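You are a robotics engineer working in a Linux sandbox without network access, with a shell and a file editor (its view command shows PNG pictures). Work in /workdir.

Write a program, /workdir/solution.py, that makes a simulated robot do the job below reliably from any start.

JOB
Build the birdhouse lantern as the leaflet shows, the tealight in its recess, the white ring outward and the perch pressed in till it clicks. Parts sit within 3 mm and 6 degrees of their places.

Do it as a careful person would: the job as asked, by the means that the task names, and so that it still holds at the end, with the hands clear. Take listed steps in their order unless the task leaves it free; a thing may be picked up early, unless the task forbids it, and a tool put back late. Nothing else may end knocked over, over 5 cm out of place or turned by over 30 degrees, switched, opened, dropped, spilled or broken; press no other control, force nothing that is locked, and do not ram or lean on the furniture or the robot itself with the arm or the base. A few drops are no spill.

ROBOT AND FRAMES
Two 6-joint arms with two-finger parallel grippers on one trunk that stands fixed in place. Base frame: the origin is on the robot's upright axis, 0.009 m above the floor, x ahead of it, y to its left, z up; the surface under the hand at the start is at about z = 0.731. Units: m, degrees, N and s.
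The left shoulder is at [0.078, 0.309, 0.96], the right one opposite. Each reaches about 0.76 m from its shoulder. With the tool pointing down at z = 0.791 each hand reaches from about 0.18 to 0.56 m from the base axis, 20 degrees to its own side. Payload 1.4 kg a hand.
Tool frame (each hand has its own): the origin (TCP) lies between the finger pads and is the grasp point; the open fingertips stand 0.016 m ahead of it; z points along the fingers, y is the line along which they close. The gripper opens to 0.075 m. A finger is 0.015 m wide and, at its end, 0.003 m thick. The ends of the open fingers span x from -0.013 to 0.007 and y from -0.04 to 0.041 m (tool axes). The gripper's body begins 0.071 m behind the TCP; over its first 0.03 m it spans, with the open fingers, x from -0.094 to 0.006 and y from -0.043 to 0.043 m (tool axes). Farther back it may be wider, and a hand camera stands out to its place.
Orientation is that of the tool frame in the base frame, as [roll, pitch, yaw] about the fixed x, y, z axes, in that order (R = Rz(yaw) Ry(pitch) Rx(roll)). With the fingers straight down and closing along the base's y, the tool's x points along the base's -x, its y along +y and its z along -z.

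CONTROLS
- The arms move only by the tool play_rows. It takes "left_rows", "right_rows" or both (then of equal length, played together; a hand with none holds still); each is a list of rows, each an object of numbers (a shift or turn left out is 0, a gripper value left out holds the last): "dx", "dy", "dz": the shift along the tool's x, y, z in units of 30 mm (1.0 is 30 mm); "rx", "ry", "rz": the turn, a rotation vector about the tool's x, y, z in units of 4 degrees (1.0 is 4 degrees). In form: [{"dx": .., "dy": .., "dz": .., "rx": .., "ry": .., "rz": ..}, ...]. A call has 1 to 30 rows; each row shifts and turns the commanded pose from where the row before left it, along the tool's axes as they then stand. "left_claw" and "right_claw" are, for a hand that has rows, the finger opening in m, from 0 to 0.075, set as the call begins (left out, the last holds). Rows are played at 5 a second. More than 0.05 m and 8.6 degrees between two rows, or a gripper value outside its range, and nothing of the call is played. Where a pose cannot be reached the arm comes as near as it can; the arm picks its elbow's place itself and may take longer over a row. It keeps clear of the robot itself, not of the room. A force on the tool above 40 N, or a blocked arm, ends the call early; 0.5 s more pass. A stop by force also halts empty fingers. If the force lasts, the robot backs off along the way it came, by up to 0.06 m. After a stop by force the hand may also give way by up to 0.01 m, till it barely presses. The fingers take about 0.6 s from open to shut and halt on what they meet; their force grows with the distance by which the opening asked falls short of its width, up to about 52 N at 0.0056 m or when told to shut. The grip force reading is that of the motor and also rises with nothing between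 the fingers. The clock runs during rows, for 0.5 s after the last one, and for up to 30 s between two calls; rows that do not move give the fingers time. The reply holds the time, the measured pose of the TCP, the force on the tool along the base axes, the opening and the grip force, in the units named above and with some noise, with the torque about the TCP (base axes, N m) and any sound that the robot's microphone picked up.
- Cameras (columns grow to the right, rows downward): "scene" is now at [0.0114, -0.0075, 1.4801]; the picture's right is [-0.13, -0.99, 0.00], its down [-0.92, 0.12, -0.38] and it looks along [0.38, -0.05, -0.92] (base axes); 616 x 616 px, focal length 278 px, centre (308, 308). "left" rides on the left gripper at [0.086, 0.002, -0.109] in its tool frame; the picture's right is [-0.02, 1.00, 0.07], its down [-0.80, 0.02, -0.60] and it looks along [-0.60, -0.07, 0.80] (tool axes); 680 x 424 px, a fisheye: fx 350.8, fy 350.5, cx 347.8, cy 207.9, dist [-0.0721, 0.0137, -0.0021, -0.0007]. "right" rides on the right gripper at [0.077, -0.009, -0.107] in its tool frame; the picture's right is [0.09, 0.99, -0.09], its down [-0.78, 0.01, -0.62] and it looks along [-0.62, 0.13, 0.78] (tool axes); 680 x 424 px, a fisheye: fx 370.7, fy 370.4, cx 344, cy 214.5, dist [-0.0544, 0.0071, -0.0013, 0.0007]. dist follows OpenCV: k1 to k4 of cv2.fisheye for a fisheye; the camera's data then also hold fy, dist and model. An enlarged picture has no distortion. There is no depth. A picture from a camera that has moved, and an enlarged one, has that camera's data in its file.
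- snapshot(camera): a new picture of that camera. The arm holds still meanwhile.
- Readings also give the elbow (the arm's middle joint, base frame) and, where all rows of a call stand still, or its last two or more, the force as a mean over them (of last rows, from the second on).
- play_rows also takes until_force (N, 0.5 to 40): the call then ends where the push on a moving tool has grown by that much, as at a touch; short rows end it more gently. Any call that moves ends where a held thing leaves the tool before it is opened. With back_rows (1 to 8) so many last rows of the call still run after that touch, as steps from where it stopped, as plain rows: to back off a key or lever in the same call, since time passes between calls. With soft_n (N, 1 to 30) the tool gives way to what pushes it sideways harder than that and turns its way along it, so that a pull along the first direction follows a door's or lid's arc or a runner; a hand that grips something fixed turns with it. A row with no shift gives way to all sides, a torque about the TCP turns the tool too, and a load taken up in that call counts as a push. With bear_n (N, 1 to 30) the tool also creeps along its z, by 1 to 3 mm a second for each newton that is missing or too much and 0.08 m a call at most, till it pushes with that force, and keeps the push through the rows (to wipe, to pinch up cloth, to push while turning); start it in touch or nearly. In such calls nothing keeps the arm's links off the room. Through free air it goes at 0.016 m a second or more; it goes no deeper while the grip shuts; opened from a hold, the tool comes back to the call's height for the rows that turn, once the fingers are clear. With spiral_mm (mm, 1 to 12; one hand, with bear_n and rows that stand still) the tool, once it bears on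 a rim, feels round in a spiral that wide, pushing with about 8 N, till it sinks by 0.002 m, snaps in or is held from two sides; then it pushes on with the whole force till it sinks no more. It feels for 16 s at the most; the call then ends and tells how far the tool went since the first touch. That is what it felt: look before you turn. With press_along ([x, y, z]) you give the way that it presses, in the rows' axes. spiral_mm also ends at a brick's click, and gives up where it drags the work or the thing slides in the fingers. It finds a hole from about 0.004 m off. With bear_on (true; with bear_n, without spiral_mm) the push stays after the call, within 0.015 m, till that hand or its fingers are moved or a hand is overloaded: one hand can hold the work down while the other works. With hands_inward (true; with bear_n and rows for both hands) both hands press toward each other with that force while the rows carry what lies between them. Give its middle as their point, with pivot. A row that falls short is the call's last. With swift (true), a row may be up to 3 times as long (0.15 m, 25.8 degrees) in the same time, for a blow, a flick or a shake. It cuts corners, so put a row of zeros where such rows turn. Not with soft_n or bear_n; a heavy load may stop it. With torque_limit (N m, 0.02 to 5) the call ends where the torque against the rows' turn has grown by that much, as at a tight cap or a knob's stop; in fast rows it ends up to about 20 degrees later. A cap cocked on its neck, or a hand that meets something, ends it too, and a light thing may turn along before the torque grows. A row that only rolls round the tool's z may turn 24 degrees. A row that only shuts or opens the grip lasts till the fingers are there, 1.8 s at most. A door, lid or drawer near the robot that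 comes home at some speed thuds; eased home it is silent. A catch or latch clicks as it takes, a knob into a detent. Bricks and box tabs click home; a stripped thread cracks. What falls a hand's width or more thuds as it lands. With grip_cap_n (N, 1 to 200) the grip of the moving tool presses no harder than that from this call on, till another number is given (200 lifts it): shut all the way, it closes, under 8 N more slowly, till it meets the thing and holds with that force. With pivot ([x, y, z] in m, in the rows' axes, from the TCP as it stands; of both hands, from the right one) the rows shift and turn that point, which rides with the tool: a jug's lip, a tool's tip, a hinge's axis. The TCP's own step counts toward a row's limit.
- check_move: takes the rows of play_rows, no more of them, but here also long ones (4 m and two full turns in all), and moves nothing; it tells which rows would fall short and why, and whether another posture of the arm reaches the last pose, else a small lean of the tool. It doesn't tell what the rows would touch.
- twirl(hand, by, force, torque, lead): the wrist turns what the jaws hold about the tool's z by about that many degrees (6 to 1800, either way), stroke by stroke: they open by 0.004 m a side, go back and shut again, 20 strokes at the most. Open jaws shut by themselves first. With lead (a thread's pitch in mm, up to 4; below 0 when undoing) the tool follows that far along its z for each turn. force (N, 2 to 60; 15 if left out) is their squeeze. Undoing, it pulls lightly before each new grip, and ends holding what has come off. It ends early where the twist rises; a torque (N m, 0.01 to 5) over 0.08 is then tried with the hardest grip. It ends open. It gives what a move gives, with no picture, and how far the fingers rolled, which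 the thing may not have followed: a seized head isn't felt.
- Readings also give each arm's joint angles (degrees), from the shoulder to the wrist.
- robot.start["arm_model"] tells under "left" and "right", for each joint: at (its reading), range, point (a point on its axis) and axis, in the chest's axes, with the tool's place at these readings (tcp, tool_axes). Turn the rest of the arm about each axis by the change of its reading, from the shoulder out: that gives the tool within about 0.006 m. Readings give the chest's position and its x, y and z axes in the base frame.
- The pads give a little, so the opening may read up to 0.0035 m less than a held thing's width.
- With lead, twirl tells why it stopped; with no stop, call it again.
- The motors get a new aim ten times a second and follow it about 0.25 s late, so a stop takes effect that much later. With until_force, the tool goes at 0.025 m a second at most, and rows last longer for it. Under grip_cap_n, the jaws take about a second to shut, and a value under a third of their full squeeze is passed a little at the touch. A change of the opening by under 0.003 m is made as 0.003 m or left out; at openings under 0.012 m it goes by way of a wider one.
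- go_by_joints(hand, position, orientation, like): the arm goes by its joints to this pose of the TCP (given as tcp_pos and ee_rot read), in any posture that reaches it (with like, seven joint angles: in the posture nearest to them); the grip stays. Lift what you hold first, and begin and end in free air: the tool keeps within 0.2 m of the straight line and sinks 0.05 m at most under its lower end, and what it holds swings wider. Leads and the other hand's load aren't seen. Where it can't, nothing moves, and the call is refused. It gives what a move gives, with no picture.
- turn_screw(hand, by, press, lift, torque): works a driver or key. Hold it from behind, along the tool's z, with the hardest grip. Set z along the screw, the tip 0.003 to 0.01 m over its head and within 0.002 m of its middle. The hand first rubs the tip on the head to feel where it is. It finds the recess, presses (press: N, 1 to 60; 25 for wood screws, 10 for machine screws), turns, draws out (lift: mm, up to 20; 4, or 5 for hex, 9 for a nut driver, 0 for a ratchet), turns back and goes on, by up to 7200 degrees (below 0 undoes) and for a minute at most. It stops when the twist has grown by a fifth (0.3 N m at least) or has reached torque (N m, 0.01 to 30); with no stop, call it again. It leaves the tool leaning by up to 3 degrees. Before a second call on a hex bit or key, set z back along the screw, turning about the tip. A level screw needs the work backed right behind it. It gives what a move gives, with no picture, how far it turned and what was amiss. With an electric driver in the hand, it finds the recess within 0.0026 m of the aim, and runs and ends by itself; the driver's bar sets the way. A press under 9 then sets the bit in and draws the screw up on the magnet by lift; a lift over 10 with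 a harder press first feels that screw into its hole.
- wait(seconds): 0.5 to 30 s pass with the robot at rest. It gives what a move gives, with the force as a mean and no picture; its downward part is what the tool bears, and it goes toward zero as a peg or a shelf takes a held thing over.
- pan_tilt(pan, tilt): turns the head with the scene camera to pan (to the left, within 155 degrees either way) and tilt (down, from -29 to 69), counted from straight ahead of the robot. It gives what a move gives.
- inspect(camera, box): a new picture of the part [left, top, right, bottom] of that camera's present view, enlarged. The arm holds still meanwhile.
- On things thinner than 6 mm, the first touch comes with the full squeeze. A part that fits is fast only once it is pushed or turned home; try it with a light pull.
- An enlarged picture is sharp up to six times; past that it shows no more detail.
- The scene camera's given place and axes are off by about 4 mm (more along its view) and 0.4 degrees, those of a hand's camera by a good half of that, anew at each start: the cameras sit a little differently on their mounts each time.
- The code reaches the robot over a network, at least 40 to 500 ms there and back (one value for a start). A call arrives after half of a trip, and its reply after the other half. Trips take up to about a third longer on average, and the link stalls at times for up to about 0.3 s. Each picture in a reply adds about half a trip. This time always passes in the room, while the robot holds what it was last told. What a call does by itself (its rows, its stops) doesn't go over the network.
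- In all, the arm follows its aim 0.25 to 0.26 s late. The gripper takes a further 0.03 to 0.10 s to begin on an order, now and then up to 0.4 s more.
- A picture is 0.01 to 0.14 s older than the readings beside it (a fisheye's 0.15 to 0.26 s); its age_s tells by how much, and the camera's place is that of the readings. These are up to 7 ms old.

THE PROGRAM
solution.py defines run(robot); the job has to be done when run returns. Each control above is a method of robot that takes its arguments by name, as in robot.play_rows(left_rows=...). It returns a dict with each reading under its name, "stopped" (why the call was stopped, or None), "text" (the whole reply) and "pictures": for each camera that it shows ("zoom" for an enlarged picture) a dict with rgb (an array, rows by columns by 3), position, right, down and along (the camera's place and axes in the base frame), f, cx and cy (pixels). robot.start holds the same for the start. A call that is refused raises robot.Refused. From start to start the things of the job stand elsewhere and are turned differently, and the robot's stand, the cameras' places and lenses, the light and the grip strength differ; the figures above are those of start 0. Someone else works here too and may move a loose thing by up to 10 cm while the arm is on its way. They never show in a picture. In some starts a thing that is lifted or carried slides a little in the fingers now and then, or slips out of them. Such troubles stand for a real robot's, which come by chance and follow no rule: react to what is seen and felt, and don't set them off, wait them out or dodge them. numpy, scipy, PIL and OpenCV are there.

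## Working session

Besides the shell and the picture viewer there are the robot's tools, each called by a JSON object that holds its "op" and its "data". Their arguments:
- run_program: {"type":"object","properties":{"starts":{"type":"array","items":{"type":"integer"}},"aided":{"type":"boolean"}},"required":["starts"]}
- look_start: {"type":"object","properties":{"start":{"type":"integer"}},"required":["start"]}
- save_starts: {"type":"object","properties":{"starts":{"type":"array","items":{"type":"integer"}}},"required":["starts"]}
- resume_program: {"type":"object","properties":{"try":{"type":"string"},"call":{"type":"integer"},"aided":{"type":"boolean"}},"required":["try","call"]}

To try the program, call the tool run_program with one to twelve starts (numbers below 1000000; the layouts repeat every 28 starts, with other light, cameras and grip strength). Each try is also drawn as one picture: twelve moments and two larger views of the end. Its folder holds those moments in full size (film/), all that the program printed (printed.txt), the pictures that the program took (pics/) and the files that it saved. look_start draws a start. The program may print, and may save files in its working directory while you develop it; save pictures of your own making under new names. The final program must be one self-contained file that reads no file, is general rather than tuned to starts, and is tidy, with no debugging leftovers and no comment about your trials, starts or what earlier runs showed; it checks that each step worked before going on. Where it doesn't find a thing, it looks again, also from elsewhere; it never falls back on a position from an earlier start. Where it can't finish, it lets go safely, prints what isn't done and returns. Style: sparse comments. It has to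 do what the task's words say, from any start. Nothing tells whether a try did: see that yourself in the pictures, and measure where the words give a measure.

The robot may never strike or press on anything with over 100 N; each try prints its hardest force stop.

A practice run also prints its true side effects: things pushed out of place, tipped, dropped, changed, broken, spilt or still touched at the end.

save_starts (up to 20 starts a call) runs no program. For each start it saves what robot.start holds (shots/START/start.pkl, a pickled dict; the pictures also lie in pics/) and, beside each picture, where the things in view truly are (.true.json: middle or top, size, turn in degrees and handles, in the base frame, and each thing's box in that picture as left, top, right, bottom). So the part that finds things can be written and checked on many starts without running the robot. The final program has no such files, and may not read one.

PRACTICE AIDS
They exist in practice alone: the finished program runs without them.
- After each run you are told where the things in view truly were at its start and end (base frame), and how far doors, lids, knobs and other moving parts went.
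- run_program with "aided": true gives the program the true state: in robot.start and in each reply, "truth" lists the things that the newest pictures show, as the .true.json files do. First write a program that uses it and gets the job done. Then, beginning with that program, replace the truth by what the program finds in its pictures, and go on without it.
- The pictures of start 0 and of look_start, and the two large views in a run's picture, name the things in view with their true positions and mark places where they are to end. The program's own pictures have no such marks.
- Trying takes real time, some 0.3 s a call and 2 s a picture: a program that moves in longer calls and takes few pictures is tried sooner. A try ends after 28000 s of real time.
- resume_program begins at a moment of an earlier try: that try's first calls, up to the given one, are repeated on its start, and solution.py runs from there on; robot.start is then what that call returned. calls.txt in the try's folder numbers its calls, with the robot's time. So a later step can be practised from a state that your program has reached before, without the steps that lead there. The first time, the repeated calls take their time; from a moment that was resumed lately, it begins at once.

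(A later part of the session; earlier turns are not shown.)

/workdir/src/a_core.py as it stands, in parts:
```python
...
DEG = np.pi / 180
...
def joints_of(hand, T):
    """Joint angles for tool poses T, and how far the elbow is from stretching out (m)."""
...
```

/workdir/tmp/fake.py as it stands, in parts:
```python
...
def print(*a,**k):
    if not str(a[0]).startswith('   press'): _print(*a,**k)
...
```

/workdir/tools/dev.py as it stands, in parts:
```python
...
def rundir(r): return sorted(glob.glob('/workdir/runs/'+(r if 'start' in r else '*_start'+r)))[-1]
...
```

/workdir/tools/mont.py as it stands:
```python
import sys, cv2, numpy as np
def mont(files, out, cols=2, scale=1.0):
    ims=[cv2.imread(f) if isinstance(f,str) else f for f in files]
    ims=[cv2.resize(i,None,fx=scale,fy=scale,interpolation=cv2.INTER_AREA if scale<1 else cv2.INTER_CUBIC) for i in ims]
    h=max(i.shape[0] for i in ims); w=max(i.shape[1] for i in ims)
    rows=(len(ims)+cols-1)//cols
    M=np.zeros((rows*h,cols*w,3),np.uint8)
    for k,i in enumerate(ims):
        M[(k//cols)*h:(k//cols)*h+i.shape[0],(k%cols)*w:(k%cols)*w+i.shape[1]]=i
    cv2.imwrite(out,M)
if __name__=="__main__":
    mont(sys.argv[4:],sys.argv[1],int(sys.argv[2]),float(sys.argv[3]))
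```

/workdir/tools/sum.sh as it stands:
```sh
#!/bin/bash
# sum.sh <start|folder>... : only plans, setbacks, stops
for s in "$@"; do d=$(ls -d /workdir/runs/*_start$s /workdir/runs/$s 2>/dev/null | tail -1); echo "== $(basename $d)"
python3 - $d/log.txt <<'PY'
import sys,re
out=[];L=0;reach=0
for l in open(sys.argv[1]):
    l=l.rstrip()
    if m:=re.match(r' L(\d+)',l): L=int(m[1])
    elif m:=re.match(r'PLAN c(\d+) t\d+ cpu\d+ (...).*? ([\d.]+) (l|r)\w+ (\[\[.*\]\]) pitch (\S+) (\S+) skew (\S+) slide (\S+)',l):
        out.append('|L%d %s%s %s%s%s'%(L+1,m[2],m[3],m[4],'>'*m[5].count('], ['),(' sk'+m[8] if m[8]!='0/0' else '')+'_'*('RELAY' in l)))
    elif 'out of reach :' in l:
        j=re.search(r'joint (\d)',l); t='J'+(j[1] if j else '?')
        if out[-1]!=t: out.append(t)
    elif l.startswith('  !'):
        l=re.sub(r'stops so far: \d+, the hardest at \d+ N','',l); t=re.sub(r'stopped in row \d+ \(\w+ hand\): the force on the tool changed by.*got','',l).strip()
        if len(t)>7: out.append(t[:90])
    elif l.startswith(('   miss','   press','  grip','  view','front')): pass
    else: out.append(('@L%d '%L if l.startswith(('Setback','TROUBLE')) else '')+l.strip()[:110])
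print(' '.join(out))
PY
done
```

{"op": "run_program", "data": {"starts": [213,214,217,202,206,211,207]}}

```text
start 213: the program ran to its end; ended at 215 s after 152 calls; force stops 0; side effects: none; picture: runs/062_start213/film.png
truly, at the start (base frame, m): birdhouse floor middle [0.374, -0.148, 0.741], turned -178.0 degrees; corner post middle [0.329, 0.142, 0.783], turned 68.0 degrees; corner post middle [0.39, 0.118, 0.783], turned -107.0 degrees; corner post middle [0.307, 0.087, 0.783], turned 165.0 degrees; corner post middle [0.368, 0.062, 0.783], turned 61.0 degrees; entrance wall middle [0.464, -0.442, 0.8], turned -110.0 degrees; low wall middle [0.442, -0.315, 0.778], turned 70.0 degrees; low wall middle [0.404, -0.42, 0.778], turned 70.0 degrees; gable wall middle [0.502, -0.337, 0.8], turned -110.0 degrees; roof middle [0.54, 0.065, 0.771], turned -68.0 degrees; wooden bird middle [0.215, -0.395, 0.757], turned 22.0 degrees; battery tealight middle [0.695, 0.127, 0.752], turned 35.0 degrees; perch middle [0.329, -0.332, 0.74], turned -71.0 degrees; warp roller middle [0.38, 0.323, 0.748], turned -5.0 degrees; bead cup middle [0.414, 0.498, 0.744], turned -105.0 degrees; warp roller middle [0.459, 0.307, 0.748], turned 4.0 degrees
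truly, at the end (base frame, m): birdhouse floor middle [0.374, -0.148, 0.741], turned -178.0 degrees; corner post middle [0.329, 0.142, 0.783], turned 68.0 degrees; corner post middle [0.39, 0.118, 0.783], turned -107.0 degrees; corner post middle [0.425, -0.188, 0.783], turned -88.0 degrees; corner post middle [0.326, -0.192, 0.783], turned -178.0 degrees; entrance wall middle [0.464, -0.442, 0.8], turned -110.0 degrees; low wall middle [0.442, -0.315, 0.778], turned 70.0 degrees; low wall middle [0.404, -0.42, 0.778], turned 70.0 degrees; gable wall middle [0.502, -0.337, 0.8], turned -110.0 degrees; roof middle [0.54, 0.065, 0.771], turned -68.0 degrees; wooden bird middle [0.215, -0.395, 0.757], turned 22.0 degrees; battery tealight middle [0.375, -0.148, 0.763], turned 28.0 degrees; perch middle [0.329, -0.332, 0.74], turned -71.0 degrees; napkin holder middle [0.228, -0.613, 0.747], turned -99.0 degrees; bead cup middle [0.414, 0.498, 0.744], turned -105.0 degrees

start 214: the program ran to its end; ended at 1331 s after 813 calls; force stops 0; side effects: none; picture: runs/062_start214/film.png
truly, at the start (base frame, m): birdhouse floor middle [0.523, -0.062, 0.741], turned 152.0 degrees; corner post middle [0.419, -0.338, 0.785], turned 57.0 degrees; corner post middle [0.367, -0.294, 0.785], turned 148.0 degrees; corner post middle [0.459, -0.291, 0.785], turned 137.0 degrees; corner post middle [0.407, -0.247, 0.785], turned -32.0 degrees; entrance wall middle [0.698, 0.16, 0.802], turned 64.0 degrees; low wall middle [0.707, 0.027, 0.779], turned -116.0 degrees; low wall middle [0.758, 0.131, 0.779], turned -116.0 degrees; gable wall middle [0.647, 0.056, 0.802], turned 64.0 degrees; roof middle [0.548, 0.181, 0.772], turned 52.0 degrees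; wooden bird middle [0.35, 0.027, 0.758], turned -25.0 degrees; battery tealight middle [0.308, -0.167, 0.752], turned -88.0 degrees; perch middle [0.386, -0.068, 0.74], turned -100.0 degrees; post rack middle [0.447, -0.253, 0.741], turned 49.0 degrees; bead handle middle [0.344, -0.444, 0.751], turned -30.0 degrees; warp roller middle [0.655, 0.399, 0.748], turned -54.0 degrees
truly, at the end (base frame, m): birdhouse floor middle [0.572, -0.103, 0.741], turned 153.0 degrees; corner post middle [0.546, -0.04, 0.785], turned 60.0 degrees; corner post middle [0.506, -0.117, 0.785], turned 155.0 degrees; corner post middle [0.598, -0.165, 0.785], turned -118.0 degrees; corner post middle [0.638, -0.088, 0.785], turned -26.0 degrees; entrance wall middle [0.553, -0.141, 0.813], turned -28.0 degrees; low wall middle [0.526, -0.079, 0.791], turned -117.0 degrees; gable wall middle [0.593, -0.064, 0.813], turned -27.0 degrees; roof middle [0.573, -0.102, 0.861], turned -27.0 degrees; wooden bird middle [0.569, -0.1, 0.913], turned -27.0 degrees; battery tealight middle [0.572, -0.103, 0.763], turned 22.0 degrees; perch middle [0.544, -0.158, 0.791], turned -28.0 degrees; napkin holder middle [0.131, -0.411, 0.747], turned -128.0 degrees; bead handle middle [0.308, -0.549, 0.751], turned -46.0 degrees; bead handle middle [0.344, -0.444, 0.751], turned -30.0 degrees; leaflet middle [0.328, -0.818, 0.861], turned -127.0 degrees

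start 217: the program ran to its end; ended at 1126 s after 917 calls; force stops 0; side effects: none; picture: runs/062_start217/film.png
truly, at the start (base frame, m): birdhouse floor middle [0.519, -0.077, 0.741], turned -134.0 degrees; corner post middle [0.716, 0.142, 0.781], turned 146.0 degrees; corner post middle [0.77, 0.108, 0.781], turned -33.0 degrees; corner post middle [0.685, 0.094, 0.781], turned 57.0 degrees; corner post middle [0.738, 0.059, 0.781], turned 141.0 degrees; entrance wall middle [0.42, -0.344, 0.797], turned -124.0 degrees; low wall middle [0.429, -0.221, 0.776], turned 56.0 degrees; low wall middle [0.369, -0.31, 0.776], turned 56.0 degrees; gable wall middle [0.48, -0.255, 0.797], turned -124.0 degrees; roof middle [0.498, 0.142, 0.769], turned 151.0 degrees; wooden bird middle [0.39, -0.011, 0.757], turned 56.0 degrees; battery tealight middle [0.35, -0.08, 0.751], turned -62.0 degrees; perch middle [0.308, -0.233, 0.74], turned -83.0 degrees; wall rack middle [0.426, -0.283, 0.742], turned -124.0 degrees; leaflet middle [0.71, -0.324, 0.875], turned -122.0 degrees; bead handle middle [0.403, -0.55, 0.751], turned -39.0 degrees
truly, at the end (base frame, m): birdhouse floor middle [0.52, -0.079, 0.741], turned -134.0 degrees; corner post middle [0.458, -0.086, 0.781], turned 134.0 degrees; corner post middle [0.582, -0.072, 0.782], turned -44.0 degrees; corner post middle [0.524, -0.016, 0.781], turned 46.0 degrees; corner post middle [0.516, -0.142, 0.782], turned -132.0 degrees; entrance wall middle [0.492, -0.051, 0.808], turned -134.0 degrees; low wall middle [0.487, -0.114, 0.787], turned -44.0 degrees; low wall middle [0.554, -0.045, 0.787], turned 137.0 degrees; gable wall middle [0.55, -0.107, 0.808], turned -134.0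 degrees; roof middle [0.522, -0.08, 0.852], turned 46.0 degrees; wooden bird middle [0.525, -0.077, 0.901], turned -131.0 degrees; battery tealight middle [0.52, -0.079, 0.762], turned -59.0 degrees; perch middle [0.479, -0.039, 0.787], turned -134.0 degrees; napkin holder middle [0.162, -0.456, 0.747], turned -123.0 degrees; bead handle middle [0.304, -0.664, 0.751], turned -43.0 degrees; bead handle middle [0.403, -0.55, 0.751], turned -39.0 degrees

start 202: the program ran to its end; ended at 904 s after 785 calls; force stops 0; side effects: none; picture: runs/062_start202/film.png
truly, at the start (base frame, m): birdhouse floor middle [0.472, -0.078, 0.754], turned 40.0 degrees; corner post middle [0.675, 0.105, 0.795], turned 56.0 degrees; corner post middle [0.728, 0.069, 0.795], turned -41.0 degrees; corner post middle [0.642, 0.057, 0.795], turned -26.0 degrees; corner post middle [0.695, 0.021, 0.795], turned 146.0 degrees; entrance wall middle [0.453, -0.283, 0.811], turned -124.0 degrees; low wall middle [0.401, -0.249, 0.79], turned 56.0 degrees; low wall middle [0.341, -0.34, 0.79], turned 56.0 degrees; gable wall middle [0.393, -0.374, 0.811], turned -124.0 degrees; roof middle [0.527, 0.122, 0.783], turned -108.0 degrees; wooden bird middle [0.372, 0.029, 0.769], turned -3.0 degrees; battery tealight middle [0.342, -0.129, 0.764], turned 137.0 degrees; perch middle [0.298, -0.08, 0.753], turned -129.0 degrees; wall rack middle [0.399, -0.313, 0.755], turned -124.0 degrees; leaflet middle [0.601, -0.375, 0.886], turned -129.0 degrees; warp roller middle [0.609, 0.323, 0.762], turned -39.0 degrees
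truly, at the end (base frame, m): birdhouse floor middle [0.471, -0.073, 0.754], turned 41.0 degrees; corner post middle [0.481, -0.01, 0.795], turned 43.0 degrees; corner post middle [0.535, -0.072, 0.795], turned -49.0 degrees; corner post middle [0.461, -0.136, 0.795], turned -138.0 degrees; corner post middle [0.407, -0.074, 0.795], turned 129.0 degrees; entrance wall middle [0.498, -0.104, 0.822], turned 41.0 degrees; low wall middle [0.434, -0.105, 0.801], turned -48.0 degrees; low wall middle [0.508, -0.041, 0.801], turned 131.0 degrees; gable wall middle [0.444, -0.043, 0.822], turned -139.0 degrees; roof middle [0.472, -0.075, 0.867], turned -139.0 degrees; wooden bird middle [0.469, -0.078, 0.916], turned 41.0 degrees; battery tealight middle [0.47, -0.073, 0.775], turned -175.0 degrees; perch middle [0.51, -0.118, 0.8], turned 39.0 degrees; napkin holder middle [0.059, -0.422, 0.76], turned -133.0 degrees; bead handle middle [0.227, -0.549, 0.764], turned -55.0 degrees; bead handle middle [0.191, -0.641, 0.764], turned -66.0 degrees

start 206: the program ran to its end; ended at 992 s after 771 calls; force stops 0; side effects: none; picture: runs/062_start206/film.png
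truly, at the start (base frame, m): birdhouse floor middle [0.494, 0.051, 0.753], turned -88.0 degrees; corner post middle [0.517, 0.354, 0.793], turned 167.0 degrees; corner post middle [0.579, 0.348, 0.793], turned 175.0 degrees; corner post middle [0.512, 0.297, 0.793], turned -90.0 degrees; corner post middle [0.574, 0.292, 0.793], turned -87.0 degrees; entrance wall middle [0.67, -0.182, 0.809], turned -91.0 degrees; low wall middle [0.611, -0.075, 0.788], turned 89.0 degrees; low wall middle [0.609, -0.181, 0.788], turned 89.0 degrees; gable wall middle [0.671, -0.075, 0.809], turned -91.0 degrees; roof middle [0.357, 0.222, 0.781], turned -71.0 degrees; wooden bird middle [0.504, -0.091, 0.768], turned 64.0 degrees; battery tealight middle [0.444, -0.087, 0.763], turned 38.0 degrees; perch middle [0.529, -0.173, 0.752], turned -74.0 degrees; warp roller middle [0.22, 0.435, 0.761], turned 14.0 degrees; bead cup middle [0.277, 0.583, 0.757], turned -46.0 degrees; warp roller middle [0.381, 0.469, 0.761], turned 11.0 degrees
truly, at the end (base frame, m): birdhouse floor middle [0.471, 0.075, 0.753], turned -111.0 degrees; corner post middle [0.451, 0.134, 0.793], turned 71.0 degrees; corner post middle [0.416, 0.045, 0.793], turned 157.0 degrees; entrance wall middle [0.434, 0.089, 0.819], turned -111.0 degrees; low wall middle [0.453, 0.03, 0.798], turned -22.0 degrees; low wall middle [0.488, 0.12, 0.798], turned -21.0 degrees; gable wall middle [0.508, 0.061, 0.819], turned -111.0 degrees; roof middle [0.472, 0.074, 0.863], turned -111.0 degrees; wooden bird middle [0.474, 0.079, 0.911], turned -112.0 degrees; battery tealight middle [0.471, 0.074, 0.773], turned 101.0 degrees; perch middle [0.418, 0.095, 0.798], turned -111.0 degrees; warp roller middle [0.22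, 0.435, 0.761], turned 14.0 degrees; bead cup middle [0.277, 0.583, 0.757], turned -46.0 degrees; thumb nut middle [0.234, 0.709, 0.753], turned -78.0 degrees; thumb nut middle [0.218, 0.788, 0.753], turned -78.0 degrees; warp roller middle [0.381, 0.469, 0.761], turned 11.0 degrees

start 211: the program ran to its end; ended at 890 s after 531 calls; force stops 0; side effects: none; picture: runs/062_start211/film.png
truly, at the start (base frame, m): birdhouse floor middle [0.501, -0.071, 0.752], turned -117.0 degrees; corner post middle [0.49, -0.222, 0.797], turned 46.0 degrees; corner post middle [0.534, -0.276, 0.797], turned -141.0 degrees; corner post middle [0.441, -0.263, 0.797], turned 39.0 degrees; corner post middle [0.485, -0.317, 0.797], turned 129.0 degrees; entrance wall middle [0.678, 0.018, 0.815], turned -121.0 degrees; low wall middle [0.681, 0.154, 0.792], turned 59.0 degrees; low wall middle [0.622, 0.051, 0.792], turned 59.0 degrees; gable wall middle [0.739, 0.119, 0.815], turned -121.0 degrees; roof middle [0.553, 0.17, 0.784], turned 60.0 degrees; wooden bird middle [0.324, -0.065, 0.77], turned -152.0 degrees; battery tealight middle [0.579, -0.169, 0.763], turned -142.0 degrees; perch middle [0.377, -0.203, 0.751], turned -118.0 degrees; post rack middle [0.447, -0.303, 0.752], turned -141.0 degrees; napkin holder middle [0.156, -0.411, 0.758], turned -129.0 degrees; wall rack middle [0.681, 0.085, 0.754], turned -121.0 degrees
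truly, at the end (base frame, m): birdhouse floor middle [0.501, -0.071, 0.752], turned -117.0 degrees; corner post middle [0.486, -0.004, 0.797], turned 63.0 degrees; corner post middle [0.517, -0.139, 0.797], turned -117.0 degrees; corner post middle [0.565, -0.044, 0.797], turned -27.0 degrees; corner post middle [0.437, -0.098, 0.797], turned 152.0 degrees; entrance wall middle [0.462, -0.051, 0.826], turned -117.0 degrees; low wall middle [0.526, -0.024, 0.803], turned -27.0 degrees; low wall middle [0.478, -0.118, 0.803], turned -27.0 degrees; gable wall middle [0.728, 0.113, 0.815], turned -132.0 degrees; roof middle [0.547, 0.183, 0.784], turned 54.0 degrees; wooden bird middle [0.324, -0.065, 0.77], turned -152.0 degrees; perch middle [0.377, -0.203, 0.751], turned -118.0 degrees; napkin holder middle [0.156, -0.411, 0.758], turned -129.0 degrees; bead handle middle [0.27, -0.578, 0.763], turned -25.0 degrees; bead handle middle [0.369, -0.513, 0.763], turned -27.0 degrees; leaflet middle [0.297, -0.816, 0.884], turned -120.0 degrees

start 207: the program ran to its end; ended at 1279 s after 828 calls; force stops 0; side effects: none; picture: runs/062_start207/film.png
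truly, at the start (base frame, m): birdhouse floor middle [0.522, -0.152, 0.74], turned -120.0 degrees; corner post middle [0.567, 0.176, 0.781], turned 163.0 degrees; corner post middle [0.627, 0.154, 0.781], turned 76.0 degrees; corner post middle [0.547, 0.122, 0.781], turned -22.0 degrees; corner post middle [0.607, 0.1, 0.781], turned 160.0 degrees; entrance wall middle [0.581, -0.353, 0.797], turned -120.0 degrees; low wall middle [0.527, -0.322, 0.776], turned 60.0 degrees; low wall middle [0.474, -0.416, 0.776], turned 60.0 degrees; gable wall middle [0.527, -0.447, 0.797], turned -120.0 degrees; roof middle [0.395, 0.042, 0.768], turned -89.0 degrees; wooden bird middle [0.687, -0.15, 0.756], turned -157.0 degrees; battery tealight middle [0.729, 0.08, 0.75], turned 162.0 degrees; perch middle [0.326, -0.185, 0.739], turned -88.0 degrees; warp roller middle [0.437, 0.339, 0.749], turned -3.0 degrees; bead cup middle [0.44, 0.466, 0.743], turned -124.0 degrees; wall rack middle [0.529, -0.386, 0.741], turned -120.0 degrees
truly, at the end (base frame, m): birdhouse floor middle [0.487, -0.167, 0.74], turned -139.0 degrees; corner post middle [0.424, -0.167, 0.781], turned 130.0 degrees; corner post middle [0.498, -0.104, 0.781], turned 42.0 degrees; corner post middle [0.477, -0.229, 0.781], turned -137.0 degrees; corner post middle [0.55, -0.166, 0.781], turned -52.0 degrees; entrance wall middle [0.461, -0.136, 0.807], turned -139.0 degrees; low wall middle [0.451, -0.199, 0.786], turned -49.0 degrees; low wall middle [0.524, -0.135, 0.786], turned -49.0 degrees; gable wall middle [0.514, -0.197, 0.807], turned -139.0 degrees; roof middle [0.488, -0.168, 0.852], turned -139.0 degrees; wooden bird middle [0.492, -0.165, 0.901], turned -140.0 degrees; perch middle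 [0.449, -0.123, 0.786], turned -139.0 degrees; napkin holder middle [0.308, -0.6, 0.745], turned -102.0 degrees
```

```bash
cd /workdir; tools/sum.sh 213 211 214 217 202 206 207 | cut -c1-1900; tail -22 runs/062_start213/log.txt | cut -c1-200
```

```text
== 062_start213
|L1 tea4.2 l |L9 pos0.0 r !c70 left hand out of reach, : row 22 (row 22: the arm would meet the robot's body; short  |L17 pos0.0 r !c96 left hand out of reach, : row 1 (row 1: the arm would meet the robot's body; short by !c107 left hand out of reach, : row 1 (row 1: the arm would meet the robot's body; short b |L25 pos0.0 l !c137 left hand out of reach, : row 1 (row 1: the arm would meet the robot's body; short b @L25 Setback: the post has shifted |L26 pos0.0 l !c142 left hand out of reach, : row 1 (row 1: the arm would meet the robot's body; short b @L26 Setback: the post has shifted |L27 pos0.0 l !c147 left hand out of reach, : row 1 (row 1: the arm would meet the robot's body; short b @L27 Setback: the post has shifted @L27 TROUBLE the post has shifted UNDONE ['post', 'low wall', 'entrance wall', 'gable wall', 'perch', 'roof', 'bird'] END calls 152 scale 0.988 level 0.7341
== 062_start211
|L1 tea0.3 r |L9 pos0.0 r |L17 pos0.0 r |L25 pos0.1 r |L33 pos0.2 r @L36 Setback: the post has slid in the hand |L37 pos0.6 r @L41 Setback: the post has slid in the hand |L42 pos7.7 r>> |L55 low3.8 r sk0/-8 SHOVE c341 wall rack ent r 1.4 (-17 10 -0) shoved (-13 7 -1) SHOVE c369 wall rack ent r 1.9 (-10 17 -0) shoved (-8 13 -0) |L67 low5.8 l sk-10/-2 @L71 Setback: the low wall has slid in the hand |L72 low0.8 l |L77 ent1.7 r |L85 gab12.0 l> sk-10/0 @L85 Setback: the gable wall is not where it was HUNT c511 gable wall / 90 wall rack [718. 115. 810.] lean 3  1s @L85 Setback: there is no way to take the gable wall to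 its place @L85 Setback: there is no way to take the gable wall to its place @L85 Setback: there is no way to take the gable wall to its place @L85 TROUBLE there is no way to take the gable wall to its place UNDONE ['gable wall', 'perch', 'roof', 'bird'] END calls 531 scale 1.048 level 0.7399
== 062_start214
|L1 tea0.2 r |L13 pos0.0 r |L21 pos0.1 r |L29 pos0.1 r |L37 pos0.2 r SHOVE c278 wall rack gab r 8.7 (-40 0 -21) shoved (-35 -3 -21) SHOVE c306 wall rack gab r 2.7 (-35 -20 -0) shoved (-34 -18 0) |L55 low5.5 r sk0/-1 SHOVE c379 roof roo l 0.0 (-45 78 -25) @L63 Setback: the roof is not where it was HUNT c394 roof / 11 95 None [555. 229. 776.] lean 0  2s SHOVE c394 roof roo l 0.0 (-65 113 0) shoved (-60 113 -1) SHOVE c419 wall rack gab r 5.2 (-78 45 -45) shoved (-69 38 -46) |L68 low5.9 l> SHOVE c512 wall rack gab r 1.4 (-20 0 -10) shoved (-24 -1 -9) |L81 ent8.7 l sk-15/-11 |L89 gab0.3 l |L97 per2.4 r !c676 heard: snap |L107 roo6.5 l> ROOF off 0.2 |L120 bir2.8 r ROOF off -0.5 UNDONE [] END calls 813 scale 1.028 level 0.7367
== 062_start217
|L1 tea0.3 r SHOVE c84 post rack pos l 6.1 (-35 20 9) shoved (-18 20 17) |L15 pos0.6 l |L23 pos0.6 l |L33 pos2.6 l |L49 pos9.7 l>> |L65 low0.2 r |L75 low5.4 r> |L94 ent0.1 r |L102 gab0.1 r |L110 per5.4 r_ |L115 per2.4 l !c737 heard: snap |L124 roo0.3 l ROOF off 0.8 |L134 bir5.7 l> ROOF off 1.0 UNDONE [] END calls 917 scale 0.950 level 0.7356
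== 062_start202
|L1 tea0.1 r |L11 pos0.2 l |L21 pos2.2 r @L23 Setback: the post does not sit in the hand as planned |L24 pos0.5 r |L31 pos4.9 r !c192 right hand out of reach, : row 2 (row 2: the arm is stretched; short by 0.005 m and  !c193 right hand out of reach, : row 1 (row 1: the arm is stretched; short by 0.004 m and  !c196 right hand out of reach, : row 1 (row 1: the arm is stretched; short by 0.006 m and  |L41 pos4.9 l sk-5/0 @L41 Setback: the post has shifted |L42 pos5.5 l sk-5/0 |L52 low0.1 r |L60 low5.3 r> |L78 ent7.6 r>> |L94 gab0.0 r |L106 per3.0 r !c680 heard: snap |L118 roo0.3 l ROOF off 0.1 |L129 bir0.6 r ROOF off 0.6 UNDONE [] END calls 785 scale 0.972 level 0.7348
== 062_start206
|L1 tea0.6 l |L9 pos0.0 l |L19 pos0.1 l |L29 pos0.1 l |L37 pos0.2 l SHOVE c253 wall rack low r 3.5 (-20 -35 -21) shoved (-15 -23 -20) |L49 low0.4 r |L68 low2.0 r sk0/-12 SHOVE c452 floor low l 0.0 (-28 28 -22) shoved (-29 27 -22) |L78 ent1.2 r sk0/6 |L87 gab2.8 r sk0/-12 |L95 per5.9 r_ |L100 per3.8 l !c640 heard: snap |L110 roo0.2 l ROOF off 0.7 |L119 bir9.1 r>> ROOF off 0.7 UNDONE [] END calls 771 scale 0.953 level 0.7404
== 062_start207
DRAG c17 tealight left [ -75. -130.] 8N HUNT c42 tealight / 10 20 82 None [700.  31. 754.] lean 0  2s dragged [-21.3 -49.3 -1.0 | 0.0 -0.0 0.5] DRAG c42 tealight right [-106. -106.] 8N HUNT c67 tealight / 10 32 14 22 79 None [622. -54. 753.] lean 0  3s dragged [-77.9 -84.9 -0.9 | -0.0 0.0 6.7] |L5 tea3.4 r |L13 pos0.1 l |L27 pos0.7 l |L35 pos1.0 r |L46 pos8.4 l>> |L68 low0.1 r |L76 low0.3 r SHOVE c515 floor low r 0.0 (-40 0 -22) shoved (-38 -10 -20) |L86 ent0.6 r |L94 gab0.1 r |L103 per7.2 r_ |L108 per2.8 l !c708 heard: snap |L119 roo0.2 r !c727 stopped in row 4 (right hand): the held thing left the tool; the commanded pose is n @L121 Setback: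 the roof slipped out of the fingers HUNT c736 roof / 47 99 None [411.  59. 765.] lean 0  19s |L122 roo1.8 r ROOF off 0.2 |L131 bir5.6 r sk5/0 ROOF off 0.6 UNDONE [] END calls 828 scale 0.960 level 0.7295
 L21 c118 slr flo97 pos92 tea81 pos*97 pos*[-0.2 -0.1 1.1 | 0.1 0.1 0.1]
   miss [-0.6, -0.1, 4.2] [0.1, 0.1, -0.0] [0, 1, -1]
 L22 c127 lr flo94 pos88 tea80 pos*90 pos*[-0.6 0.2 0.4 | -0.2 -0.0 -0.2]
   miss [0.1, -0.6, -6.1] [0.1, -0.0, 0.1] [0, -1, 1]
 L23 c130 lr flo94 pos88 tea79 pos*91 pos*[0.4 -0.2 -0.3 | 0.1 -0.0 -0.2]
   miss [0.1, -0.5, -9.5] [0.0, 0.0, 0.4] [0, 0, 2]
 L24 c134 lr flo94 pos91 pos88 tea78 pos[0.2 -0.7 0.0 | -0.0 0.1 0.0]
PLAN c134 t282 cpu49 post 0.0 left [[0.0, 0.0, 69.0]] pitch 20 20 skew 0/0 slide 0 [-49.  41.] 
  !c137 left hand out of reach, : row 1 (row 1: the arm would meet the robot's body; short by 0.01 m and 7.0 degrees)
 L25 c140 sl posR96 pos95 pos95 l[1.1 -1.7 -0.9 | -0.0 0.3 0.1] pos[0.5 -0.2 0.1 | -0.1 -0.3 0.4]
Setback: the post has shifted
PLAN c140 t290 cpu51 post 0.0 left [[0.0, 0.0, 69.0]] pitch 20 20 skew 0/0 slide 0 [-49.  41.] 
  !c142 left hand out of reach, : row 1 (row 1: the arm would meet the robot's body; short by 0.008 m and 6.0 degrees)
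 L26 c145 sl posR96 pos96 pos97 pos[-0.0 0.1 0.0 | 0.0 0.0 -0.0]
Setback: the post has shifted
PLAN c145 t296 cpu52 post 0.0 left [[0.0, 0.0, 69.0]] pitch 20 20 skew 0/0 slide 0 [-49.  41.] 
  !c147 left hand out of reach, : row 1 (row 1: the arm would meet the robot's body; short by 0.009 m and 7.0 degrees)
 L27 c150 sl posR95 pos96 pos96 pos[-0.0 -0.1 0.1 | 0.0 -0.0 0.1]
Setback: the post has shifted
TROUBLE the post has shifted
UNDONE ['post', 'low wall', 'entrance wall', 'gable wall', 'perch', 'roof', 'bird']
END calls 152 scale 0.988 level 0.7341
```

```bash
cd /workdir && cat src/e_robot.py; grep "!c" runs/062_start213/log.txt
```

```text
# ---------------------------------------------------------------- the robot

WIDE_OPEN, FINGERTIP = 0.075, 0.016
HAND_MASS_AT = np.array([-0.03, 0, -0.11])
# sections through a finger: z, how far it reaches along x, its thickness, and a margin (mm)
FINGER_RIBS = [(16, -5, 3, 0.5), (8, -14, 4, 0.5), (0, -22, 6, 1), (-10, -33, 8, 2), (-20, -44, 13, 2.5), (-30, -57, 18, 3),
               (-42, -86, 24, 3), (-58, -92, 26, 3)]
FINGER_BALLS = [(x, side * y, z, margin) for z, end, back, margin in FINGER_RIBS
                for x in np.linspace(end, 6, 2 + (6 - end) // 24) for side in (1, -1) for y in (0.5, back)]
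FINGER_BALLS += [(x, side * y, z, margin) for a, b in zip(FINGER_RIBS, FINGER_RIBS[1:])
                 for z, end, back, margin in np.linspace(a, b, 2 + int(norm(np.subtract(a, b)[:2]) / (4 + 2 * a[3])))[1:-1]
                 for x, y in ((end, 0.5), (6, back)) for side in (1, -1)]
HAND_BALLS = np.array(FINGER_BALLS + [(x, y, -73, 15) for x in (-82, -56, -32, -6) for y in (-32, 0, 32)]
                      + [(-44, 0, z, 31) for z in (-100, -125, -150, -170)] + [(-78, 0, -96, 21), (90, -3, -120, 27)]
                      + [(x, 0, -120, 9) for x in (-5, 12, 29, 46, 63)]) / 1000
FINGERTIPS = HAND_BALLS[:8, :3]


def hand_balls(opening):
    """Middles and radii of balls that cover a hand, in its tool frame."""
    sides = np.sign(HAND_BALLS[:, 1]) * (np.arange(len(HAND_BALLS)) < len(FINGER_BALLS))
    return HAND_BALLS[:, :3] + np.multiply.outer(opening, np.outer(sides, Y / 2)), HAND_BALLS[:, 3]


def hand_parts(opening, tool=None):
    return [Part(kind, pose(Y * side * opening / 2), 1.0, tool) for kind, side in (("finger", 1), ("thumb", -1), ("palm", 0))]


def limb_balls(hand, T):
    """Middles and radii of balls that cover an arm from its shoulder to its wrist."""
    q = joints_of(hand, T)[0]
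    shoulder, elbow, wrist, knuckle = np.moveaxis(arm_points(hand, q), -2, 0)
    across = np.stack([-np.sin(q[..., 0]), np.cos(q[..., 0]), 0 * q[..., 0]], -1)
    motor = np.cross(across, unit(wrist - knuckle))
    crook = elbow + 0.06 * np.cross(unit(wrist - elbow), across)
    middles = [a + (b - a) * t for a, b in ((shoulder, elbow), (crook, wrist)) for t in np.linspace(0, 1, 7)]
    middles += [knuckle + 0.06 * motor, (wrist + knuckle) / 2 + 0.05 * motor]
    return np.stack(middles, -2), np.array([0.048] * 9 + [0.04] * 5 + [0.04, 0.034])


class Errors:
    """A running estimate of how far the tools truly are from their readings.

    Shared by the arms: shift, yaw and scale of the scene camera's world. For each arm: joint offsets, play and
    sag under gravity, and a remainder that holds only near the posture of the last look.
    """

    SHARED = [0.007, 0.007, 0.006, 0.5 * DEG, 0.011]
    OWN = np.r_[np.array([0.5, 0.5, 0.5, 1.3, 1.3, 1.3, 0.35, 0.35, 0.35, 1, 1, 3, 3]) * DEG, np.ones(9)]

    def __init__(self, eye):
        self.eye, self.anchors = eye, {hand: np.zeros(6) for hand in HANDS}
        self.covariance = np.diag(np.r_[self.SHARED, self.OWN, self.OWN] ** 2)
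        self.state = np.zeros(len(self.covariance))
        self.columns = dict(zip(HANDS, np.split(np.arange(5, len(self.state)), 2)))
        for columns in self.columns.values():
            self.state[columns[6:9]] = 0.9 * DEG

    def kinship(self, hand, read):
        return np.exp(-(norm(joints_of(hand, read)[0] - self.anchors[hand]) / 0.7) ** 2)

    def rates(self, hand, read):
        points, axes = joint_axes(hand, read)
        out = read[:3, 3] - self.eye
        joints = joint_moves(hand, read).T
        levers = (np.cross(apply(read, HAND_MASS_AT) - points, -Z) * axes).sum(1)
        loaded = np.tanh(levers[3:] / (0.02, 0.02, 0.008))
        remainder = np.c_[joints * np.r_[0.15, 0.1, 0.1, 0.8 - 0.6 * loaded ** 2] * DEG, np.eye(6, 3) * 5e-4]
        J = np.zeros((6, len(self.state)))
        J[:3, :3], J[:, 3], J[:3, 4] = np.eye(3), np.r_[np.cross(Z, out), Z], out
        J[:, self.columns[hand]] = np.c_[joints, joints[:, 3:] * loaded, (joints * levers)[:, 1:5],
                                         remainder * self.kinship(hand, read)]
        return J

    def offset(self, hand, read):
        return self.rates(hand, read) @ self.state

    def expect(self, arms):
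        """Moves on to a look from the arms' present postures and gives the joint doubt of their poses."""
        for arm in arms:
            kin, local = self.kinship(arm.hand, arm.read), self.columns[arm.hand][13:]
            self.state[local] *= kin
            self.covariance[local] *= kin
            self.covariance[:, local] *= kin
            self.covariance[local, local] += 1 - 0.7 * kin ** 2
            self.anchors[arm.hand] = joints_of(arm.hand, arm.read)[0]
        J = np.vstack([self.rates(arm.hand, arm.read) for arm in arms])
        return J @ self.covariance @ J.T

    def learn(self, arms, before, after):
        """Takes in the poses that a look gave the arms, and how it narrowed their doubt."""
        J = np.vstack([self.rates(arm.hand, arm.read) for arm in arms])
        gain = self.covariance @ J.T @ np.linalg.inv(before)
        self.state += gain @ (np.concatenate([gap(arm.read, arm.T) for arm in arms]) - J @ self.state)
        narrowed = self.covariance - gain @ (before - after) @ gain.T
        self.covariance = (narrowed + narrowed.T) / 2

    def take_scale(self):
        """The factor by which the scene camera's world has to grow; it then counts as done."""
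        factor, self.state[4] = 1 / (1 + self.state[4]), 0
        return factor


class Arm(Body):
    """One arm. Its pose is the true one of its tool, as far as that is known."""

    def __init__(self, hand, robot, errors):
        super().__init__(np.eye(4))
        self.hand, self.robot, self.errors = hand, robot, errors
        self.load, self.other, self.squeezing = None, None, False
        self.note(robot.start)
        self.aim, self.mount = self.read, Body(np.eye(4), self)
        self.lens = self.mounted(robot.start["pictures"][hand])

    def note(self, reply):
        angles = reply[self.hand + "_ee_rot"]
        self.read = pose(reply[self.hand + "_tcp_pos"], Rotation.from_euler("xyz", angles, degrees=True).as_matrix())
        self.opening, self.force = reply[self.hand + "_grip_width"], np.array(reply[self.hand + "_wrist_force"])
        self.reckon()

    def reckon(self):
        self.seat = nudged(self.read, self.errors.offset(self.hand, self.read))

    def at(self, T):
        double = copy.copy(self)
        double.seat = T
        return double

    def setting(self, T):
        """The reading at which the tool truly is at T."""
        read = T
        for _ in range(3):
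            read = nudged(T, -self.errors.offset(self.hand, read))
        return read

    def mounted(self, picture):
        view = View.of(picture)
        view.seat, view.parent = inverse(self.read) @ view.seat, self.mount
        return view

    def backlash(self):
        """How far a touch may move the tool within the play of its wrist, as a covariance."""
        moves = joint_moves(self.hand, self.read)[3:] * DEG
        return moves.T @ moves

    def hides(self, points, eye):
        middles, radii = limb_balls(self.hand, self.T)
        rays = unit(points - eye)
        along = np.clip(rays @ (middles - eye).T, 0.03, norm(points - eye)[:, None])
        hidden = (norm(eye + along[..., None] * rays[:, None] - middles) < radii).any(1)
        for part in hand_parts(self.opening, self):
            hidden[~hidden] = part.hides(points[~hidden], eye + 0.02 * rays[~hidden])
        return hidden

    def distance(self, points):
        middles, radii = limb_balls(self.hand, self.T)
        limbs = (norm(points[..., None, :] - middles) - radii).min(-1)
        return np.min([limbs] + [part.distance(points) for part in hand_parts(self.opening, self)], 0)

    def rows(self, aims):
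        poses = np.array([self.aim, *aims])
        steps = inverse(poses[:-1]) @ poses[1:]
        return [dict(zip(("dx", "dy", "dz", "rx", "ry", "rz"), map(float, row)))
                for row in np.c_[steps[:, :3, 3] / 0.03, turn_vector(steps[:, :3, :3]) / (4 * DEG)]]

    def play(self, *paths, **options):
        """Sends the commanded pose along a path, and that of the other arm along a second. Gives the last reply."""
        arms = (self, self.other)
        for first in range(0, len(paths[0]), 30):
            legs = {arm: path[first:first + 30] for arm, path in zip(arms, paths)}
            reply = self.robot.play_rows(**{arm.hand + "_rows": arm.rows(leg) for arm, leg in legs.items()}, **options)
            cut = reply["stopped"] or "out of reach" in reply["text"]
            for arm in arms:
                arm.note(reply)
                if arm in legs:
                    arm.aim = arm.read if cut else legs[arm][-1]
            for arm in arms:
                if arm.load and (arm.opening < 0.001 or arm is self and "left the tool" in str(reply["stopped"])):
                    kind = arm.load.kind
                    arm.load.lose(fall=1.0)
                    raise Trouble(f"the {kind} slipped out of the fingers")
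            if cut:
                break
        return reply

    def move(self, T, stride=0.02, **options):
        """Takes the tool straight to T."""
        step = gap(self.read, self.setting(T))
        count = int(max(norm(step[:3]) / stride, norm(step[3:]) / (5 * DEG))) + 1
        return self.play(nudged(self.aim, np.r_[1:count + 1, count][:, None] / count * step), **options)

    def steer(self, T, points=((0, 0, 0),), within=0.0008, tries=3):
        """Moves to T and works against the joints' friction till these points of the tool are in place."""
        for _ in range(tries):
            if self.move(T)["stopped"]:
                raise Trouble(f"the {self.hand} hand met something")
            if norm((apply(self.T, points) - apply(T, points)) * (1, 1, 0.5)).max() < within:
                break

    def ease(self, *ways):
        """Rocks the tool a little along each of these directions."""
        self.play([shifted(self.aim, way * reach) for way in ways for reach in (0.002, -0.002, 0.0012, -0.0006, 0)])

    def grip(self, opening, force=200):
        self.squeezing = opening == 0
        return self.play([self.aim] * 2, **{self.hand + "_claw": float(np.clip(opening, 0, WIDE_OPEN))}, grip_cap_n=force)
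  !c70 left hand out of reach, : row 22 (row 22: the arm would meet the robot's body; short by 0.005 m and 7.0 degrees)
  !c96 left hand out of reach, : row 1 (row 1: the arm would meet the robot's body; short by 0.005 m and 7.0 degrees)
  !c107 left hand out of reach, : row 1 (row 1: the arm would meet the robot's body; short by 0.006 m and 7.0 degrees)
  !c137 left hand out of reach, : row 1 (row 1: the arm would meet the robot's body; short by 0.01 m and 7.0 degrees)
  !c142 left hand out of reach, : row 1 (row 1: the arm would meet the robot's body; short by 0.008 m and 6.0 degrees)
  !c147 left hand out of reach, : row 1 (row 1: the arm would meet the robot's body; short by 0.009 m and 7.0 degrees)
```

```bash
cd /workdir && cat > tmp/q.py <<'E'
exec(open('/workdir/tools/dev.py').read())
tr=pickle.load(open(rundir('062_start213')+'/trace.pkl','rb'))
for c in tr:
    if c in (66,67,68,69,70,71,72,95,96,97,107,108,135,136,137,138,142,147,151,152):
        r=tr[c]; print(c,np.round(r['left_joint angles']),np.round(r['left_tcp_pos'],3),np.round(r['left_ee_rot']),'aim q',np.round(joints_of('left',r['left_aim'])[0]/DEG),r['stopped'], np.round(r['left_wrist_force']))
E
python3 tmp/q.py; grep -l "meet the robot" runs/*/log.txt; grep -h "meet the robot" runs/0[3-6]*/log.txt | cut -c1-170 | head -20
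```

```text
66 [-34.  40.   0. 119.  82.  12.  83.] [0.383 0.308 0.927] [ 97. -36.  19.] aim q [ 34.  40.  29.  -9. -78.  84.] None [ 0. -2.  1.]
67 [-34.  40.   0. 119.  82.  12.  83.] [0.383 0.308 0.927] [ 97. -36.  19.] aim q [ 34.  40.  29.  -9. -78.  84.] None [-1. -3.  1.]
68 [-34.  40.   0. 119.  82.  12.  83.] [0.383 0.308 0.927] [ 97. -36.  19.] aim q [ 34.  40.  29.  -9. -78.  84.] None [-1. -2.  2.]
70 [-34. -17.   0. 134.  69.  30. -11.] [0.245 0.255 0.996] [-120.    5. -152.] aim q [ 34.  40.  29.  -9. -78.  84.] None [ 0.  0. -1.]
71 [-34. -17.   0. 134.  69.  30. -11.] [0.245 0.255 0.996] [-120.    5. -152.] aim q [ 34. -17.  44. -21. -60. -12.] None [-0.  0. -2.]
96 [-34. -17.   0. 134.  69.  30. -11.] [0.245 0.255 0.996] [-120.    5. -152.] aim q [ 34. -17.  44. -21. -60. -12.] None [-0. -0. -1.]
97 [-34. -17.   0. 134.  69.  30. -11.] [0.245 0.255 0.996] [-120.    5. -152.] aim q [ 34. -17.  44. -21. -60. -12.] None [-0.  0. -1.]
107 [-34. -17.   0. 134.  69.  30. -11.] [0.245 0.255 0.996] [-120.    5. -152.] aim q [ 34. -17.  44. -21. -60. -12.] None [ 1.  0. -1.]
108 [-34. -17.   0. 134.  69.  30. -11.] [0.245 0.255 0.996] [-120.    5. -152.] aim q [ 34. -17.  44. -21. -60. -12.] None [ 1.  2. -1.]
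135 [-34. -17.   0. 134.  69.  30. -11.] [0.245 0.255 0.996] [-120.    5. -152.] aim q [ 34. -17.  44. -21. -60. -12.] None [ 0.  0. -1.]
136 [-34. -17.   0. 134.  68.  30. -11.] [0.245 0.255 0.996] [-120.    5. -152.] aim q [ 34. -17.  44. -21. -60. -12.] None [ 2.  2. -1.]
137 [-34. -17.   0. 134.  68.  30. -11.] [0.245 0.255 0.996] [-120.    5. -152.] aim q [ 34. -17.  44. -21. -60. -12.] None [1. 2. 0.]
138 [-34. -17.   0. 134.  68.  30. -11.] [0.245 0.255 0.996] [-120.    5. -152.] aim q [ 34. -17.  44. -21. -60. -11.] None [2. 1. 1.]
142 [-34. -17.   0. 134.  68.  30. -12.] [0.245 0.255 0.996] [-120.    5. -152.] aim q [ 34. -17.  44. -21. -60. -11.] None [-1. -2. -0.]
147 [-34. -17.   0. 134.  68.  30. -12.] [0.245 0.255 0.996] [-120.    5. -152.] aim q [ 34. -17.  44. -21. -60. -12.] None [-2. -2. -1.]
151 [-82. -19.   0. 107.  68.  90.  -2.] [0.091 0.532 1.043] [ 180.   24. -100.] aim q [ 34. -17.  44. -21. -60. -12.] None [ 0. -1. -2.]
152 [-82. -19.   0. 107.  68.  90.  -2.] [0.091 0.532 1.043] [ 180.   24. -100.] aim q [ 83. -19.  17. -21.  -0.  -2.] None [-1.  0. -1.]
runs/047_start39/log.txt
runs/062_start213/log.txt
  !c879 left hand out of reach, : row 7 (row 7: the arm would meet the robot's body; short by 0.031 m and 6.0 degrees)
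  !c923 right hand out of reach, : row 17 (row 17: the arm would meet the robot's body; short by 0.009 m and 7.0 degrees)
  !c70 left hand out of reach, : row 22 (row 22: the arm would meet the robot's body; short by 0.005 m and 7.0 degrees)
  !c96 left hand out of reach, : row 1 (row 1: the arm would meet the robot's body; short by 0.005 m and 7.0 degrees)
  !c107 left hand out of reach, : row 1 (row 1: the arm would meet the robot's body; short by 0.006 m and 7.0 degrees)
  !c137 left hand out of reach, : row 1 (row 1: the arm would meet the robot's body; short by 0.01 m and 7.0 degrees)
  !c142 left hand out of reach, : row 1 (row 1: the arm would meet the robot's body; short by 0.008 m and 6.0 degrees)
  !c147 left hand out of reach, : row 1 (row 1: the arm would meet the robot's body; short by 0.009 m and 7.0 degrees)
```

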